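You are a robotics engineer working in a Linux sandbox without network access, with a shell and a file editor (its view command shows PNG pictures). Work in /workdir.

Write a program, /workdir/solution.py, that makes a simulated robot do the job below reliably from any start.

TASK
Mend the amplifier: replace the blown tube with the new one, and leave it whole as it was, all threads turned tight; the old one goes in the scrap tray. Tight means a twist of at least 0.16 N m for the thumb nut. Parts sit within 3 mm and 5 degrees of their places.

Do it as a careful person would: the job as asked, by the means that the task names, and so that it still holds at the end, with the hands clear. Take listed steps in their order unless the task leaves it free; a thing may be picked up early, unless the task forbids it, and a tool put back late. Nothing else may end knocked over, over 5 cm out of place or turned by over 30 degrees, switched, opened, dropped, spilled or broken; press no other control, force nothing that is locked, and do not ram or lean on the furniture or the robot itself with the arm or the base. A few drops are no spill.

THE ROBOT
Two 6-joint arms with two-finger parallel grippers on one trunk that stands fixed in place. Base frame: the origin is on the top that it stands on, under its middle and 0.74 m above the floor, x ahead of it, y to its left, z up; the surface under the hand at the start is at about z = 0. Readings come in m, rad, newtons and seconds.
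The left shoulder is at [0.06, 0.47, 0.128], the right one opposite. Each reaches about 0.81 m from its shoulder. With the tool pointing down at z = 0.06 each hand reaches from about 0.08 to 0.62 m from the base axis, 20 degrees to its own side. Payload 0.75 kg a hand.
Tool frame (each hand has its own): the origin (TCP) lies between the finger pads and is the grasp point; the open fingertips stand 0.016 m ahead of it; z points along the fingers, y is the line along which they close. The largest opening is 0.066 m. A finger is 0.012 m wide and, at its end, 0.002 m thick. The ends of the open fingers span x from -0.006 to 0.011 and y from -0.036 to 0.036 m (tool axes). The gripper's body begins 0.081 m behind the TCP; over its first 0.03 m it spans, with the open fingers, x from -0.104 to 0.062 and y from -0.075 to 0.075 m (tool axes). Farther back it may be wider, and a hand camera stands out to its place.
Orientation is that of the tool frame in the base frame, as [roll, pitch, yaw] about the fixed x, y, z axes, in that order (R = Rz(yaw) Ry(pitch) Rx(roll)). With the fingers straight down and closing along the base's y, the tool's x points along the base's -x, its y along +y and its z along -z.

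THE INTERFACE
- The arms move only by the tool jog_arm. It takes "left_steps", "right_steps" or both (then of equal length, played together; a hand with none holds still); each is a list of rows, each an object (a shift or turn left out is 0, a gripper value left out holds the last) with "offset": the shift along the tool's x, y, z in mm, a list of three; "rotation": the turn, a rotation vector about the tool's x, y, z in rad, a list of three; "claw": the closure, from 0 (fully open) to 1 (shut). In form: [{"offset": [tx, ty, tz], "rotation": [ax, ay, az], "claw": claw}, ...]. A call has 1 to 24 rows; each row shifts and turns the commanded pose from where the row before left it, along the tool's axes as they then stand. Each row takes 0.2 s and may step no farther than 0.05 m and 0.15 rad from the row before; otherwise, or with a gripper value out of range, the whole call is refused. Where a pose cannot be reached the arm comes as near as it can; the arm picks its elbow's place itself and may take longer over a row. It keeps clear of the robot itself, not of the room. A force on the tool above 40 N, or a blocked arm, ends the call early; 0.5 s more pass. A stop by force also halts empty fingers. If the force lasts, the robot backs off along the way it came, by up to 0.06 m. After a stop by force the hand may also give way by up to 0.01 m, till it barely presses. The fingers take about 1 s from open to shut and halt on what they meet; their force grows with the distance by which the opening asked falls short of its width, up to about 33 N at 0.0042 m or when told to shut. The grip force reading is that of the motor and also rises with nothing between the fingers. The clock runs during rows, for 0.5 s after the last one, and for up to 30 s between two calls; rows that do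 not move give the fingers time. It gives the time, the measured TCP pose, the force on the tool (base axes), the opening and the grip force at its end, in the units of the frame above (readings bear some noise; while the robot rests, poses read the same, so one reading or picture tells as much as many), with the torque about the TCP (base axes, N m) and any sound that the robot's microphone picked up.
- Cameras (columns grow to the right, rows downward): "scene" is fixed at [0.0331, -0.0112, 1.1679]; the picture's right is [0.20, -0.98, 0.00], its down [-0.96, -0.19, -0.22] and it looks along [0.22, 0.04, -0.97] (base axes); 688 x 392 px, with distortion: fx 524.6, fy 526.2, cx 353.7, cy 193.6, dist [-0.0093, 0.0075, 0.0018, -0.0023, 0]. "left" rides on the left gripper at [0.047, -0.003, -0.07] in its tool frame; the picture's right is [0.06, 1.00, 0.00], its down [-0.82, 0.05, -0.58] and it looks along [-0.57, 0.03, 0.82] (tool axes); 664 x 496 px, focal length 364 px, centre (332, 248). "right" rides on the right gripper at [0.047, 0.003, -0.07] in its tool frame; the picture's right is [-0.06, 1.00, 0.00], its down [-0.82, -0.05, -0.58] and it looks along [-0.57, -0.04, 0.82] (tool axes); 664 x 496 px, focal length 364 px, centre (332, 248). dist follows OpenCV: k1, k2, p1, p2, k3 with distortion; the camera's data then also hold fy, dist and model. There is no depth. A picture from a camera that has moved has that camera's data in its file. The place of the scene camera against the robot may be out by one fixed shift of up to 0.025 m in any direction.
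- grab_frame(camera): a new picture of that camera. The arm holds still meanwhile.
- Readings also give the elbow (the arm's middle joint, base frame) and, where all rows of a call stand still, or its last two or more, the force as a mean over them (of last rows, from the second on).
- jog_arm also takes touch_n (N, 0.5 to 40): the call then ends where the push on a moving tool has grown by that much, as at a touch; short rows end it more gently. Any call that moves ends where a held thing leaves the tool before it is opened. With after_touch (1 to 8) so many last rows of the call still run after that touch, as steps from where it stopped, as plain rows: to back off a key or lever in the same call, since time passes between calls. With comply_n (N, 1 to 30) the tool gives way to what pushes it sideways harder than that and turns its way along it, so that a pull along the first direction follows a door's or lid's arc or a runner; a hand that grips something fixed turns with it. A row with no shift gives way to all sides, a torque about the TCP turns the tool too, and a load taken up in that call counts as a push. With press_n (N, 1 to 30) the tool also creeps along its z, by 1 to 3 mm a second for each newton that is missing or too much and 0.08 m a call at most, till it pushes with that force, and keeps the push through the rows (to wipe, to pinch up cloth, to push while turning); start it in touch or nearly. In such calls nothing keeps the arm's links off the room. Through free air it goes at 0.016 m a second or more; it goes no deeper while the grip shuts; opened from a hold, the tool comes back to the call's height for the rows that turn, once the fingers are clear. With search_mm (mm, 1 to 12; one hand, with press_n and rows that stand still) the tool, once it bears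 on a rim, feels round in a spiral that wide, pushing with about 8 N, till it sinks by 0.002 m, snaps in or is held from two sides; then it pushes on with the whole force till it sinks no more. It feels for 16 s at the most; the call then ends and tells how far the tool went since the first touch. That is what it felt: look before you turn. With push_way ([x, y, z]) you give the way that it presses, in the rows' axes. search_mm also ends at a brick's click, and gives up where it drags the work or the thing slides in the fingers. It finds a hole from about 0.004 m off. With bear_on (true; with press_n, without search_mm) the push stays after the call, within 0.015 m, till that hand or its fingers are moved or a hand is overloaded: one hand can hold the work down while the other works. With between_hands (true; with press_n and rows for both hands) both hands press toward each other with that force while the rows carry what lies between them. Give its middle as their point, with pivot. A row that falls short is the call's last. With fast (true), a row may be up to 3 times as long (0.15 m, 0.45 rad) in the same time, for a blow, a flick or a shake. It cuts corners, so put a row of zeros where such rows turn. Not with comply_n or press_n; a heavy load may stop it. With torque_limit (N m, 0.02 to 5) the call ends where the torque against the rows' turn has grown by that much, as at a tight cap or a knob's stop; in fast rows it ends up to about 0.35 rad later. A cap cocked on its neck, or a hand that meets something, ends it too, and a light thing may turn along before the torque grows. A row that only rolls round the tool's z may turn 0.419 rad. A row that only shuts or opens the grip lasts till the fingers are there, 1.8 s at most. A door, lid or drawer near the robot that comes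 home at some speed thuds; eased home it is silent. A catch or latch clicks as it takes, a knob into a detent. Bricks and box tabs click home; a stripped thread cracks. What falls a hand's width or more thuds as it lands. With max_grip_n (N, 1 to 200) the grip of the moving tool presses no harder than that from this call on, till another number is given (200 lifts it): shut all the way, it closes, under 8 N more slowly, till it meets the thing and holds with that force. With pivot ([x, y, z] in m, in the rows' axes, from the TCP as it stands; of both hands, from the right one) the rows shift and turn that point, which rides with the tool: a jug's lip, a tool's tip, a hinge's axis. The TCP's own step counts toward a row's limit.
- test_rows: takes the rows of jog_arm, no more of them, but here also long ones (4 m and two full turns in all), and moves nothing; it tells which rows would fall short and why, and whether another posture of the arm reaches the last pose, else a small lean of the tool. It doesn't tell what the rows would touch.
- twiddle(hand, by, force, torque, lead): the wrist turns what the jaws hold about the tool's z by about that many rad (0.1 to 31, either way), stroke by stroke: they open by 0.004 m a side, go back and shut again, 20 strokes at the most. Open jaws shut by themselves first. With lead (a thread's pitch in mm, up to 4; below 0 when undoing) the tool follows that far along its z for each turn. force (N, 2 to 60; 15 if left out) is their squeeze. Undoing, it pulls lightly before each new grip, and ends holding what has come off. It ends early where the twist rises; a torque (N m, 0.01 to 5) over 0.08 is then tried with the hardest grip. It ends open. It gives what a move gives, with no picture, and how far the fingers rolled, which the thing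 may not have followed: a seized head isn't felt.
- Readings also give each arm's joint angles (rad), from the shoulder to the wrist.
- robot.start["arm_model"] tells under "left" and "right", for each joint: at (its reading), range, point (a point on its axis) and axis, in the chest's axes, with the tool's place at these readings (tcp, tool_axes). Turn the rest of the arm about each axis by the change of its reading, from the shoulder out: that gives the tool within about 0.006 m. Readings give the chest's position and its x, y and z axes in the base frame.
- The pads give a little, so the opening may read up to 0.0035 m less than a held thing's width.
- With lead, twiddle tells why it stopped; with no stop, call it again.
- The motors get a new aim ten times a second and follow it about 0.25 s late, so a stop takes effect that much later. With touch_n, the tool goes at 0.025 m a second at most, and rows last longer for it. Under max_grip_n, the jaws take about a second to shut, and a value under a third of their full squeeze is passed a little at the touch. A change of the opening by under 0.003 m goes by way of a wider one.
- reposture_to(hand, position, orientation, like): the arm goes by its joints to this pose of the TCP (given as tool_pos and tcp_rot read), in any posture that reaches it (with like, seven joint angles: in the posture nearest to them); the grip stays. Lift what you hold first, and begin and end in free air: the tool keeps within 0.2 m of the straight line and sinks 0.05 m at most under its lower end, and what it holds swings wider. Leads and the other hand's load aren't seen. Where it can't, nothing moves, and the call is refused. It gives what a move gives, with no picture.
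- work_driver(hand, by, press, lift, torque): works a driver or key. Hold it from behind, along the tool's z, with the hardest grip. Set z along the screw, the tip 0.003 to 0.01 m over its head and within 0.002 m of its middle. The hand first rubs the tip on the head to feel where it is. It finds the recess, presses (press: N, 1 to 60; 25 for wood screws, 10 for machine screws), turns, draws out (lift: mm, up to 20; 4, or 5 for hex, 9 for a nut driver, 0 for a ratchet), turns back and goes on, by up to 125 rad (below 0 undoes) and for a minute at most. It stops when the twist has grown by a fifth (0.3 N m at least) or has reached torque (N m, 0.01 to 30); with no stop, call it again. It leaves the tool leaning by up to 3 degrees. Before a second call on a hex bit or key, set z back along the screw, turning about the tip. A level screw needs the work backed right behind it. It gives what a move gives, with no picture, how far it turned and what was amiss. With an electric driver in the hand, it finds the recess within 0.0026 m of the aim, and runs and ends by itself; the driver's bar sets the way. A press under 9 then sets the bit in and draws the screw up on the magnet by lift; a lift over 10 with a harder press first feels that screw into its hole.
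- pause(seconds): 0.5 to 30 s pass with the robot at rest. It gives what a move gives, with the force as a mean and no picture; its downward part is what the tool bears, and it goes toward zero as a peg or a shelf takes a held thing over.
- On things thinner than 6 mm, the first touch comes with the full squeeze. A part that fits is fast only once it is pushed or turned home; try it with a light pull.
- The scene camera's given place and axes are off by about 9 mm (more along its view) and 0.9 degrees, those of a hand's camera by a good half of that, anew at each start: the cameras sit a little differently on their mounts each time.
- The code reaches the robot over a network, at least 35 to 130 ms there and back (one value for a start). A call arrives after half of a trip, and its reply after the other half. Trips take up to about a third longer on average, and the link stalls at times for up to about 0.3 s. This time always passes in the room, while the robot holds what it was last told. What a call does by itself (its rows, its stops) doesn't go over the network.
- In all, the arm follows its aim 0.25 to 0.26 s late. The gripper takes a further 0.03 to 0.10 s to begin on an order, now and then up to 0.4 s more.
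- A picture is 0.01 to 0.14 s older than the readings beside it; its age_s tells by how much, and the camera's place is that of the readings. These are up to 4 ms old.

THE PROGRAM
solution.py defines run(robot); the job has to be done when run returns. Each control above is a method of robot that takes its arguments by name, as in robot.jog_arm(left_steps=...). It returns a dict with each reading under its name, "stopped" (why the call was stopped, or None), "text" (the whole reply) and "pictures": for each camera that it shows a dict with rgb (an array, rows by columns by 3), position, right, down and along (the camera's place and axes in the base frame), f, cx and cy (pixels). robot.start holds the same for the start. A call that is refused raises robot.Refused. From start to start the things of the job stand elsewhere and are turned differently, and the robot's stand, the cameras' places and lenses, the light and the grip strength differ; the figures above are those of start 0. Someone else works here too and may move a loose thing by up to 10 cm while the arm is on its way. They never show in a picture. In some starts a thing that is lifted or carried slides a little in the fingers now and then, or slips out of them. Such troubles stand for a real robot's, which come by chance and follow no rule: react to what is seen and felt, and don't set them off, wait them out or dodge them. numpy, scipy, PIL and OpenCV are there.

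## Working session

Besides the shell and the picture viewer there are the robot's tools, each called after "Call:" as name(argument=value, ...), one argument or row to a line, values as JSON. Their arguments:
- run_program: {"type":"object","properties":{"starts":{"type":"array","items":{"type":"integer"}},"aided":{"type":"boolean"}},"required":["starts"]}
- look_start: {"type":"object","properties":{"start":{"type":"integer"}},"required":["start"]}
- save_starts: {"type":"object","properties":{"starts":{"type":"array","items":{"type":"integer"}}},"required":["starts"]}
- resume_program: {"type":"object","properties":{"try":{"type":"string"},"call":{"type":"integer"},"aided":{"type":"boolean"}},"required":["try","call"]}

Start 0 reads:
time_s: 0.0
left_tool_pos: [0.301, 0.4698, 0.3359]
left_tcp_rot: [3.14, -0.012, -3.14]
left_force: [1.0, 0.0, -0.9]
left_ft_torque: [0.0, 0.04, 0.0]
left_width: 0.0659
left_gripper_force: 0.0
left_joint angles: [0.002, -0.321, 0.0, 1.538, -0.002, 1.937, 0.0]
left_elbow: [0.022, 0.47, 0.4311]
right_tool_pos: [0.3062, -0.2857, 0.3391]
right_tcp_rot: [-3.133, -0.01, -3.14]
right_force: [-0.4, 0.3, 0.4]
right_ft_torque: [0.02, -0.06, 0.01]
right_width: 0.0659
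right_gripper_force: 0.1
right_joint angles: [0.642, -0.099, 0.0, 1.307, -0.002, 1.948, 0.641]
right_elbow: [0.084, -0.4521, 0.4321]
chest position: [-0.0001, -0.0001, 0.128]
chest axes: [[1.0, 0.0, 0.0], [0.0, 1.0, 0.0], [0.0, 0.0, 1.0]]
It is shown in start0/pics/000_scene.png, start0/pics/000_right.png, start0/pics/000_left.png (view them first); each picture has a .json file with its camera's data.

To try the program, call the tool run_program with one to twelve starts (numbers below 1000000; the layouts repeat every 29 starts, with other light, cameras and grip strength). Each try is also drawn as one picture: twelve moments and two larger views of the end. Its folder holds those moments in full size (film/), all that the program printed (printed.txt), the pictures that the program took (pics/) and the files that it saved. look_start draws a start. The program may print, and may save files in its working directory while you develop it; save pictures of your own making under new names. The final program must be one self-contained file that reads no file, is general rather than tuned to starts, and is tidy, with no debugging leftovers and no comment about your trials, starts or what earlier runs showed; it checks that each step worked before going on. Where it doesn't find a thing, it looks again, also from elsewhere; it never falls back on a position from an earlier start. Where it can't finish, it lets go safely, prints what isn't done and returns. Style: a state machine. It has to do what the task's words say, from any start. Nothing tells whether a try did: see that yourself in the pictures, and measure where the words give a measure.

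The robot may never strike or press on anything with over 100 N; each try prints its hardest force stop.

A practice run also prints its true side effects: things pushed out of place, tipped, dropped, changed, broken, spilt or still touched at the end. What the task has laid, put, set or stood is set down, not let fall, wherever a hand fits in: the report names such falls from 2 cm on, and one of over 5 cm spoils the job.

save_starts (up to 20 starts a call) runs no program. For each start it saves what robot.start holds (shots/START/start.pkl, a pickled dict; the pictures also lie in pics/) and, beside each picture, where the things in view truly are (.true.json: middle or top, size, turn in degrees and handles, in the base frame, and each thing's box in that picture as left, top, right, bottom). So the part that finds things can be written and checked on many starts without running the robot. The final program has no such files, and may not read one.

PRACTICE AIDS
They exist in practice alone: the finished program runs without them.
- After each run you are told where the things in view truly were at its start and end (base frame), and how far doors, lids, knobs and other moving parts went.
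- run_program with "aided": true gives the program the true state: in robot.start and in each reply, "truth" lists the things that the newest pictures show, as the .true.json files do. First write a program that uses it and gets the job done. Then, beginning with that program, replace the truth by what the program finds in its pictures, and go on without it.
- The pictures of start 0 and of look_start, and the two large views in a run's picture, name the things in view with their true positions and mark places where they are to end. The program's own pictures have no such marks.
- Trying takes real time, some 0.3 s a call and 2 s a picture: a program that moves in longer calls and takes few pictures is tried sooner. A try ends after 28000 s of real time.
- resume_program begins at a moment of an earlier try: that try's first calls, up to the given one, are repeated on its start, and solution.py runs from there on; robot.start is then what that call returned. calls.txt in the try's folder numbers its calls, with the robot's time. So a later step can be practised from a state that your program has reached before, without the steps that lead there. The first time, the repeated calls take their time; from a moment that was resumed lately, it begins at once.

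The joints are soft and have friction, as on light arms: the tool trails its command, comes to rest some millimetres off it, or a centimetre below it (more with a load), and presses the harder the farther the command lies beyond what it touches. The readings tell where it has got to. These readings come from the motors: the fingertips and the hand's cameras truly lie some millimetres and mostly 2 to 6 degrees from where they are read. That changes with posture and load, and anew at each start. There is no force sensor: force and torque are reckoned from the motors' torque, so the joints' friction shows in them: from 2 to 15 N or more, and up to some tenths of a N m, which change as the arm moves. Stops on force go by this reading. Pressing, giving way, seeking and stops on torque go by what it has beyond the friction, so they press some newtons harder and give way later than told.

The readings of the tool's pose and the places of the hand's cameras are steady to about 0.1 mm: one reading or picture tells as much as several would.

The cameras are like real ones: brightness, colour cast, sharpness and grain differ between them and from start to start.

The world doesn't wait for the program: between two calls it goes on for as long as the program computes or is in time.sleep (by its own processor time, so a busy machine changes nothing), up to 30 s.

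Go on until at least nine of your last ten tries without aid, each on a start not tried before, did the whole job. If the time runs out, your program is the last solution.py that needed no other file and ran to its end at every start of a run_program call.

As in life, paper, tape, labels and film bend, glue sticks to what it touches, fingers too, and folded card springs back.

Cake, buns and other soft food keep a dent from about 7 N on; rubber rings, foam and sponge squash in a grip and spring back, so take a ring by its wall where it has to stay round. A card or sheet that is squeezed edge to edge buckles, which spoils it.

```bash
cd /workdir; ls -laR . | head -50; cat start0/pics/*.json; nproc; python3 -V
```

```text
.:
total 16
drwxr-xr-x  4 agent agent 4096 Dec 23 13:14 .
drwxr-xr-x 22 root  root  4096 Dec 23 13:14 ..
drwxr-xr-x  2 agent agent 4096 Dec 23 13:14 pics
drwxr-xr-x  3 agent agent 4096 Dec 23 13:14 start0

./pics:
total 8
drwxr-xr-x 2 agent agent 4096 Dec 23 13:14 .
drwxr-xr-x 4 agent agent 4096 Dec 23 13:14 ..

./start0:
total 12
drwxr-xr-x 3 agent agent 4096 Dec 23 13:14 .
drwxr-xr-x 4 agent agent 4096 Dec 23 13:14 ..
drwxr-xr-x 2 agent agent 4096 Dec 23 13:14 pics

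./start0/pics:
total 1368
drwxr-xr-x 2 agent agent   4096 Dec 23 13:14 .
drwxr-xr-x 3 agent agent   4096 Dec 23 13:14 ..
-rw-r--r-- 1 agent agent    198 Jan  1  1970 000_left.json
-rw-r--r-- 1 agent agent 466753 Jan  1  1970 000_left.png
-rw-r--r-- 1 agent agent    198 Jan  1  1970 000_right.json
-rw-r--r-- 1 agent agent 497947 Jan  1  1970 000_right.png
-rw-r--r-- 1 agent agent    277 Jan  1  1970 000_scene.json
-rw-r--r-- 1 agent agent 410370 Jan  1  1970 000_scene.png
{"position": [0.2544, 0.4667, 0.4056], "right": [-0.0612, 0.9981, 0.0044], "down": [0.8228, 0.0479, 0.5664], "along": [0.5651, 0.0382, -0.8241], "f": 363.6, "cx": 332.0, "cy": 248.0, "age_s": 0.017}{"position": [0.2591, -0.2821, 0.4087], "right": [0.0582, 0.9982, -0.0084], "down": [0.822, -0.0432, 0.5678], "along": [0.5665, -0.04, -0.8231], "f": 363.6, "cx": 332.0, "cy": 248.0, "age_s": 0.015}{"position": [0.0331, -0.0112, 1.1679], "right": [0.1981, -0.9802, 0.0], "down": [-0.9551, -0.193, -0.2249], "along": [0.2205, 0.0446, -0.9744], "f": 524.6, "cx": 353.7, "cy": 193.6, "fy": 526.2, "dist": [-0.0093, 0.0075, 0.0018, -0.0023, 0], "model": "radial", "age_s": 0.022}2
Python 3.13.15
```

View /workdir/start0/pics/000_scene.png

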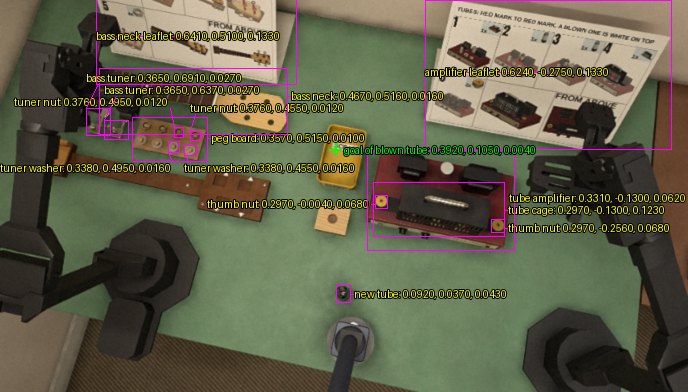

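View /workdir/start0/pics/000_right.png

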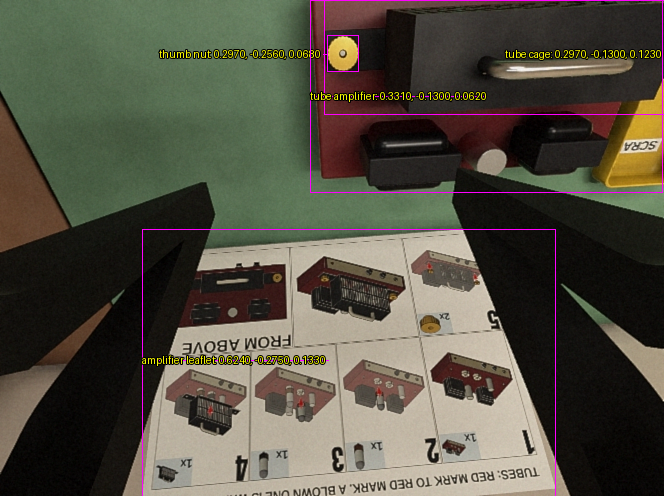

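View /workdir/start0/pics/000_left.png

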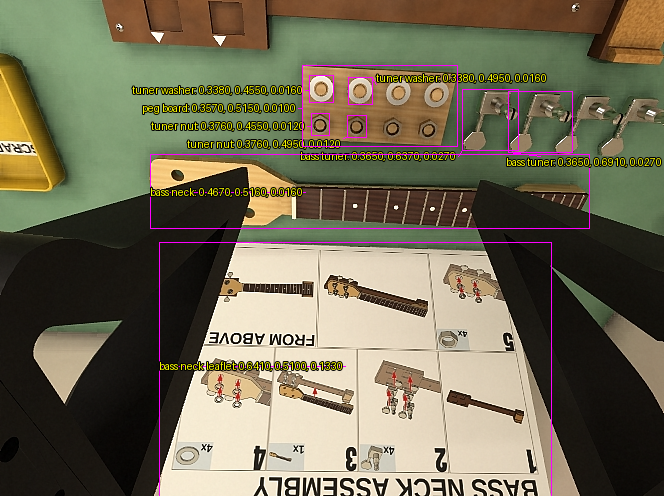

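Call:
save_starts(
  starts=[0,1,2,3,4,5,6,7,8,9,10,11,12,13,14],
)

```text
shots/0: start.pkl, pics/000_scene.true.json, pics/000_right.true.json, pics/000_left.true.json
shots/1: start.pkl, pics/000_scene.true.json, pics/000_right.true.json, pics/000_left.true.json
shots/2: start.pkl, pics/000_scene.true.json, pics/000_right.true.json, pics/000_left.true.json
shots/3: start.pkl, pics/000_scene.true.json, pics/000_right.true.json, pics/000_left.true.json
shots/4: start.pkl, pics/000_scene.true.json, pics/000_right.true.json, pics/000_left.true.json
shots/5: start.pkl, pics/000_scene.true.json, pics/000_right.true.json, pics/000_left.true.json
shots/6: start.pkl, pics/000_scene.true.json, pics/000_right.true.json, pics/000_left.true.json
shots/7: start.pkl, pics/000_scene.true.json, pics/000_right.true.json, pics/000_left.true.json
shots/8: start.pkl, pics/000_scene.true.json, pics/000_right.true.json, pics/000_left.true.json
shots/9: start.pkl, pics/000_scene.true.json, pics/000_right.true.json, pics/000_left.true.json
shots/10: start.pkl, pics/000_scene.true.json, pics/000_right.true.json, pics/000_left.true.json
shots/11: start.pkl, pics/000_scene.true.json, pics/000_right.true.json, pics/000_left.true.json
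shots/12: start.pkl, pics/000_scene.true.json, pics/000_right.true.json, pics/000_left.true.json
shots/13: start.pkl, pics/000_scene.true.json, pics/000_right.true.json, pics/000_left.true.json
shots/14: start.pkl, pics/000_scene.true.json, pics/000_right.true.json, pics/000_left.true.json
```

```bash
cd /workdir; ls -R shots | head -30; cat shots/0/*.true.json shots/0/pics/*.true.json; python3 -c "
import pickle
d=pickle.load(open('shots/0/start.pkl','rb'))
for k,v in d.items():
    if k!='pictures': print(k,v)
print({k:{a:(b if a!='rgb' else b.shape) for a,b in v.items()} for k,v in d['pictures'].items()})
"; pip list 2>/dev/null
```

```text
shots:
0
1
10
11
12
13
14
2
3
4
5
6
7
8
9

shots/0:
pics
start.pkl

shots/0/pics:
000_left.json
000_left.png
000_left.true.json
000_right.json
000_right.png
000_right.true.json
000_scene.json
000_scene.png
{"time_s": 0.0, "things": [{"name": "tube cage", "centre": [0.297, -0.13, 0.123], "size": [0.28, 0.058, 0.131], "yaw": -90.0, "tilt": 0, "foot_top_z": [0.058, 0.189], "handles": [[0.297, -0.13, 0.182]]}, {"name": "new tube", "centre": [0.092, 0.037, 0.043], "size": [0.032, 0.032, 0.086], "yaw": -19.0, "tilt": 0, "foot_top_z": [0.0, 0.086]}, {"name": "thumb nut", "centre": [0.297, -0.004, 0.068], "size": [0.025, 0.025, 0.015], "yaw": -90.0, "tilt": 0, "foot_top_z": [0.06, 0.075]}, {"name": "thumb nut", "centre": [0.297, -0.256, 0.068], "size": [0.025, 0.025, 0.015], "yaw": -90.0, "tilt": 0, "foot_top_z": [0.06, 0.075]}, {"name": "scrap tray inside", "top": [0.392, 0.105, 0.004], "size": [0.08, 0.13], "yaw": -90.0}, {"name": "tuner washer", "centre": [0.338, 0.455, 0.016], "size": [0.025, 0.025, 0.002], "yaw": 90.0, "tilt": 0, "foot_top_z": [0.015, 0.017], "box": [309, 75, 333, 102]}, {"name": "tuner washer", "centre": [0.338, 0.495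, 0.016], "size": [0.025, 0.025, 0.002], "yaw": 90.0, "tilt": 0, "foot_top_z": [0.015, 0.017], "box": [348, 77, 372, 104]}, {"name": "tuner nut", "centre": [0.376, 0.455, 0.012], "size": [0.019, 0.022, 0.007], "yaw": 90.0, "tilt": 0, "foot_top_z": [0.008, 0.015], "box": [311, 113, 329, 135]}, {"name": "tuner nut", "centre": [0.376, 0.495, 0.012], "size": [0.019, 0.022, 0.007], "yaw": 90.0, "tilt": 0, "foot_top_z": [0.008, 0.015], "box": [347, 115, 366, 137]}, {"name": "tube amplifier", "centre": [0.331, -0.13, 0.062], "size": [0.3, 0.173, 0.124], "yaw": -90.0, "tilt": 0, "foot_top_z": [0.0, 0.124]}, {"name": "peg board", "centre": [0.357, 0.515, 0.01], "size": [0.16, 0.076, 0.02], "yaw": -90.0, "tilt": 0, "foot_top_z": [0.0, 0.02], "box": [302, 65, 457, 146]}, {"name": "bass tuner", "centre": [0.365, 0.637, 0.027], "size": [0.037, 0.066, 0.054], "yaw": -90.0, "tilt": 0, "foot_top_z": [0.0, 0.054], "box": [462, 89, 518, 150]}, {"name": "bass neck", "centre": [0.467, 0.516, 0.016], "size": [0.528, 0.088, 0.031], "yaw": -90.0, "tilt": 0, "foot_top_z": [0.0, 0.031], "box": [150, 154, 589, 228]}, {"name": "bass tuner", "centre": [0.365, 0.691, 0.027], "size": [0.037, 0.066, 0.054], "yaw": -90.0, "tilt": 0, "foot_top_z": [0.0, 0.054], "box": [508, 91, 572, 152]}, {"name": "amplifier leaflet", "centre": [0.624, -0.275, 0.133], "size": [0.42, 0.193, 0.265], "yaw": -89.0, "tilt": 0, "foot_top_z": [0.0, 0.265]}, {"name": "bass neck leaflet", "centre": [0.641, 0.51, 0.133], "size": [0.42, 0.193, 0.265], "yaw": -90.0, "tilt": 0, "foot_top_z": [0.0, 0.265], "box": [159, 242, 551, 496]}]}{"time_s": 0.0, "things": [{"name": "tube cage", "centre": [0.297, -0.13, 0.123], "size": [0.28, 0.058, 0.131], "yaw": -90.0, "tilt": 0, "foot_top_z": [0.058, 0.189], "handles": [[0.297, -0.13, 0.182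]], "box": [324, 0, 664, 114]}, {"name": "new tube", "centre": [0.092, 0.037, 0.043], "size": [0.032, 0.032, 0.086], "yaw": -19.0, "tilt": 0, "foot_top_z": [0.0, 0.086]}, {"name": "thumb nut", "centre": [0.297, -0.004, 0.068], "size": [0.025, 0.025, 0.015], "yaw": -90.0, "tilt": 0, "foot_top_z": [0.06, 0.075]}, {"name": "thumb nut", "centre": [0.297, -0.256, 0.068], "size": [0.025, 0.025, 0.015], "yaw": -90.0, "tilt": 0, "foot_top_z": [0.06, 0.075], "box": [327, 35, 358, 71]}, {"name": "scrap tray inside", "top": [0.392, 0.105, 0.004], "size": [0.08, 0.13], "yaw": -90.0}, {"name": "tuner washer", "centre": [0.338, 0.455, 0.016], "size": [0.025, 0.025, 0.002], "yaw": 90.0, "tilt": 0, "foot_top_z": [0.015, 0.017]}, {"name": "tuner washer", "centre": [0.338, 0.495, 0.016], "size": [0.025, 0.025, 0.002], "yaw": 90.0, "tilt": 0, "foot_top_z": [0.015, 0.017]}, {"name": "tuner nut", "centre": [0.376, 0.455, 0.012], "size": [0.019, 0.022, 0.007], "yaw": 90.0, "tilt": 0, "foot_top_z": [0.008, 0.015]}, {"name": "tuner nut", "centre": [0.376, 0.495, 0.012], "size": [0.019, 0.022, 0.007], "yaw": 90.0, "tilt": 0, "foot_top_z": [0.008, 0.015]}, {"name": "tube amplifier", "centre": [0.331, -0.13, 0.062], "size": [0.3, 0.173, 0.124], "yaw": -90.0, "tilt": 0, "foot_top_z": [0.0, 0.124], "box": [310, 0, 662, 192]}, {"name": "peg board", "centre": [0.357, 0.515, 0.01], "size": [0.16, 0.076, 0.02], "yaw": -90.0, "tilt": 0, "foot_top_z": [0.0, 0.02]}, {"name": "bass tuner", "centre": [0.365, 0.637, 0.027], "size": [0.037, 0.066, 0.054], "yaw": -90.0, "tilt": 0, "foot_top_z": [0.0, 0.054]}, {"name": "bass neck", "centre": [0.467, 0.516, 0.016], "size": [0.528, 0.088, 0.031], "yaw": -90.0, "tilt": 0, "foot_top_z": [0.0, 0.031]}, {"name": "bass tuner", "centre": [0.365, 0.691, 0.027], "size": [0.037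, 0.066, 0.054], "yaw": -90.0, "tilt": 0, "foot_top_z": [0.0, 0.054]}, {"name": "amplifier leaflet", "centre": [0.624, -0.275, 0.133], "size": [0.42, 0.193, 0.265], "yaw": -89.0, "tilt": 0, "foot_top_z": [0.0, 0.265], "box": [142, 229, 555, 496]}, {"name": "bass neck leaflet", "centre": [0.641, 0.51, 0.133], "size": [0.42, 0.193, 0.265], "yaw": -90.0, "tilt": 0, "foot_top_z": [0.0, 0.265]}]}{"time_s": 0.0, "things": [{"name": "tube cage", "centre": [0.297, -0.13, 0.123], "size": [0.28, 0.058, 0.131], "yaw": -90.0, "tilt": 0, "foot_top_z": [0.058, 0.189], "handles": [[0.297, -0.13, 0.182]], "box": [373, 182, 504, 236]}, {"name": "new tube", "centre": [0.092, 0.037, 0.043], "size": [0.032, 0.032, 0.086], "yaw": -19.0, "tilt": 0, "foot_top_z": [0.0, 0.086], "box": [336, 285, 350, 302]}, {"name": "thumb nut", "centre": [0.297, -0.004, 0.068], "size": [0.025, 0.025, 0.015], "yaw": -90.0, "tilt": 0, "foot_top_z": [0.06, 0.075], "box": [375, 195, 387, 208]}, {"name": "thumb nut", "centre": [0.297, -0.256, 0.068], "size": [0.025, 0.025, 0.015], "yaw": -90.0, "tilt": 0, "foot_top_z": [0.06, 0.075], "box": [491, 219, 504, 232]}, {"name": "scrap tray inside", "top": [0.392, 0.105, 0.004], "size": [0.08, 0.13], "yaw": -90.0}, {"name": "tuner washer", "centre": [0.338, 0.455, 0.016], "size": [0.025, 0.025, 0.002], "yaw": 90.0, "tilt": 0, "foot_top_z": [0.015, 0.017], "box": [184, 145, 196, 155]}, {"name": "tuner washer", "centre": [0.338, 0.495, 0.016], "size": [0.025, 0.025, 0.002], "yaw": 90.0, "tilt": 0, "foot_top_z": [0.015, 0.017], "box": [168, 141, 179, 152]}, {"name": "tuner nut", "centre": [0.376, 0.455, 0.012], "size": [0.019, 0.022, 0.007], "yaw": 90.0, "tilt": 0, "foot_top_z": [0.008, 0.015], "box": [190, 131, 200, 140]}, {"name": "tuner nut", "centre": [0.376, 0.495, 0.012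], "size": [0.019, 0.022, 0.007], "yaw": 90.0, "tilt": 0, "foot_top_z": [0.008, 0.015], "box": [174, 127, 183, 137]}, {"name": "tube amplifier", "centre": [0.331, -0.13, 0.062], "size": [0.3, 0.173, 0.124], "yaw": -90.0, "tilt": 0, "foot_top_z": [0.0, 0.124], "box": [367, 150, 514, 250]}, {"name": "peg board", "centre": [0.357, 0.515, 0.01], "size": [0.16, 0.076, 0.02], "yaw": -90.0, "tilt": 0, "foot_top_z": [0.0, 0.02], "box": [132, 117, 207, 161]}, {"name": "bass tuner", "centre": [0.365, 0.637, 0.027], "size": [0.037, 0.066, 0.054], "yaw": -90.0, "tilt": 0, "foot_top_z": [0.0, 0.054], "box": [104, 120, 128, 139]}, {"name": "bass neck", "centre": [0.467, 0.516, 0.016], "size": [0.528, 0.088, 0.031], "yaw": -90.0, "tilt": 0, "foot_top_z": [0.0, 0.031], "box": [99, 68, 287, 134]}, {"name": "bass tuner", "centre": [0.365, 0.691, 0.027], "size": [0.037, 0.066, 0.054], "yaw": -90.0, "tilt": 0, "foot_top_z": [0.0, 0.054], "box": [86, 108, 110, 135]}, {"name": "amplifier leaflet", "centre": [0.624, -0.275, 0.133], "size": [0.42, 0.193, 0.265], "yaw": -89.0, "tilt": 0, "foot_top_z": [0.0, 0.265], "box": [425, 0, 671, 149]}, {"name": "bass neck leaflet", "centre": [0.641, 0.51, 0.133], "size": [0.42, 0.193, 0.265], "yaw": -90.0, "tilt": 0, "foot_top_z": [0.0, 0.265], "box": [96, -7, 296, 84]}]}stopped None
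text time_s: 0.0
left_tool_pos: [0.301, 0.4698, 0.3359]
left_tcp_rot: [3.14, -0.012, -3.14]
left_force: [1.0, 0.0, -0.9]
left_ft_torque: [0.0, 0.04, 0.0]
left_width: 0.0659
left_gripper_force: 0.0
left_joint angles: [0.002, -0.321, 0.0, 1.538, -0.002, 1.937, 0.0]
left_elbow: [0.022, 0.47, 0.4311]
right_tool_pos: [0.3062, -0.2857, 0.3391]
right_tcp_rot: [-3.133, -0.01, -3.14]
right_force: [-0.4, 0.3, 0.4]
right_ft_torque: [0.02, -0.06, 0.01]
right_width: 0.0659
right_gripper_force: 0.1
right_joint angles: [0.642, -0.099, 0.0, 1.307, -0.002, 1.948, 0.641]
right_elbow: [0.084, -0.4521, 0.4321]
chest position: [-0.0001, -0.0001, 0.128]
chest axes: [[1.0, 0.0, 0.0], [0.0, 1.0, 0.0], [0.0, 0.0, 1.0]]
time_s 0.0
left_tool_pos [0.301, 0.4698, 0.3359]
left_tcp_rot [3.14, -0.012, -3.14]
left_force [1.0, 0.0, -0.9]
left_ft_torque [0.0, 0.04, 0.0]
left_width 0.0659
left_gripper_force 0.0
left_joint angles [0.002, -0.321, 0.0, 1.538, -0.002, 1.937, 0.0]
left_elbow [0.022, 0.47, 0.4311]
right_tool_pos [0.3062, -0.2857, 0.3391]
right_tcp_rot [-3.133, -0.01, -3.14]
right_force [-0.4, 0.3, 0.4]
right_ft_torque [0.02, -0.06, 0.01]
right_width 0.0659
right_gripper_force 0.1
right_joint angles [0.642, -0.099, 0.0, 1.307, -0.002, 1.948, 0.641]
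right_elbow [0.084, -0.4521, 0.4321]
chest position [-0.0001, -0.0001, 0.128]
chest axes [[1.0, 0.0, 0.0], [0.0, 1.0, 0.0], [0.0, 0.0, 1.0]]
arm_model {'left': {'at': [0.00105, -0.32114, 0.0, 1.53781, -0.00192, 1.93732, 0.0007], 'range': [[-3.05433, 3.05433], [-1.81514, 1.22173], [0.0, 0.0], [0.03491, 3.10669], [-3.05433, 3.05433], [-1.8326, 2.19911], [-3.05433, 3.05433]], 'point': [[0.06, 0.47, -0.048], [0.06, 0.47, 0.0], [0.06, 0.47, 0.0], [0.0218, 0.47, 0.3035], [0.2094, 0.4698, 0.3729], [0.3032, 0.4697, 0.4075], [0.3019, 0.4699, 0.3028]], 'axis': [[0.0, 0.0, -1.0], [0.0011, 1.0, 0.0], [0.0, 0.0, 0.0], [0.0011, 1.0, 0.0], [-0.9379, 0.0011, -0.3468], [0.0004, 1.0, 0.0019], [0.0124, -0.0019, 0.9999]], 'slides': [False, False, False, False, False, False, False], 'tcp': [0.3008, 0.4701, 0.2078], 'tool_axes': [[-0.9999, -0.0011, 0.0116], [-0.0011, 1.0, 0.0019], [-0.0116, 0.0019, -0.9999]]}, 'right': {'at': [0.64315, -0.09931, 0.0, 1.30812, -0.00122, 1.94709, 0.64054], 'range': [[-3.05433, 3.05433], [-1.81514, 1.22173], [0.0, 0.0], [0.03491, 3.10669], [-3.05433, 3.05433], [-1.8326, 2.19911], [-3.05433, 3.05433]], 'point': [[0.06, -0.47, -0.048], [0.06, -0.47, 0.0], [0.06, -0.47, 0.0], [0.0836, -0.4523, 0.3045], [0.2333, -0.3401, 0.3753], [0.3081, -0.2841, 0.4107], [0.307, -0.285, 0.306]], 'axis': [[0.0, 0.0, 1.0], [-0.5997, 0.8002, 0.0], [0.0, 0.0, 0.0], [-0.5997, 0.8002, 0.0], [0.7483, 0.5608, 0.3542], [-0.5994, 0.8005, -0.0011], [-0.0107, -0.0094, -0.9999]], 'slides': [False, False, False, False, False, False, False], 'tcp': [0.306, -0.2859, 0.211], 'tool_axes': [[-1.0, -0.0014, 0.0099], [-0.0015, 1.0, -0.0094], [-0.0099, -0.0094, -0.9999]]}}
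{'scene': {'position': array([ 0.0331, -0.0112,  1.1679]), 'right': array([ 0.1981, -0.9802,  0.    ]), 'down': array([-0.9551, -0.193 , -0.2249]), 'along': array([ 0.2205,  0.0446, -0.9744]), 'f': 524.6, 'cx': 353.7, 'cy': 193.6, 'fy': 526.2, 'dist': array([-0.0093,  0.0075,  0.0018, -0.0023,  0.    ]), 'model': 'radial', 'age_s': 0.022, 'rgb': (392, 688, 3)}, 'right': {'position': array([ 0.2591, -0.2821,  0.4087]), 'right': array([ 0.0582,  0.9982, -0.0084]), 'down': array([ 0.822 , -0.0432,  0.5678]), 'along': array([ 0.5665, -0.04  , -0.8231]), 'f': 363.6, 'cx': 332.0, 'cy': 248.0, 'age_s': 0.015, 'rgb': (496, 664, 3)}, 'left': {'position': array([0.2544, 0.4667, 0.4056]), 'right': array([-0.0612,  0.9981,  0.0044]), 'down': array([0.8228, 0.0479, 0.5664]), 'along': array([ 0.5651,  0.0382, -0.8241]), 'f': 363.6, 'cx': 332.0, 'cy': 248.0, 'age_s': 0.017, 'rgb': (496, 664, 3)}}cat: 'shots/0/*.true.json': No such file or directory
```

Call:
save_starts(
  starts=[15,16,17,18,19,20,21,22,23,24,25,26,27,28],
)

```text
shots/15: start.pkl, pics/000_scene.true.json, pics/000_right.true.json, pics/000_left.true.json
shots/16: start.pkl, pics/000_scene.true.json, pics/000_right.true.json, pics/000_left.true.json
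shots/17: start.pkl, pics/000_scene.true.json, pics/000_right.true.json, pics/000_left.true.json
shots/18: start.pkl, pics/000_scene.true.json, pics/000_right.true.json, pics/000_left.true.json
shots/19: start.pkl, pics/000_scene.true.json, pics/000_right.true.json, pics/000_left.true.json
shots/20: start.pkl, pics/000_scene.true.json, pics/000_right.true.json, pics/000_left.true.json
shots/21: start.pkl, pics/000_scene.true.json, pics/000_right.true.json, pics/000_left.true.json
shots/22: start.pkl, pics/000_scene.true.json, pics/000_right.true.json, pics/000_left.true.json
shots/23: start.pkl, pics/000_scene.true.json, pics/000_right.true.json, pics/000_left.true.json
shots/24: start.pkl, pics/000_scene.true.json, pics/000_right.true.json, pics/000_left.true.json
shots/25: start.pkl, pics/000_scene.true.json, pics/000_right.true.json, pics/000_left.true.json
shots/26: start.pkl, pics/000_scene.true.json, pics/000_right.true.json, pics/000_left.true.json
shots/27: start.pkl, pics/000_scene.true.json, pics/000_right.true.json, pics/000_left.true.json
shots/28: start.pkl, pics/000_scene.true.json, pics/000_right.true.json, pics/000_left.true.json
```

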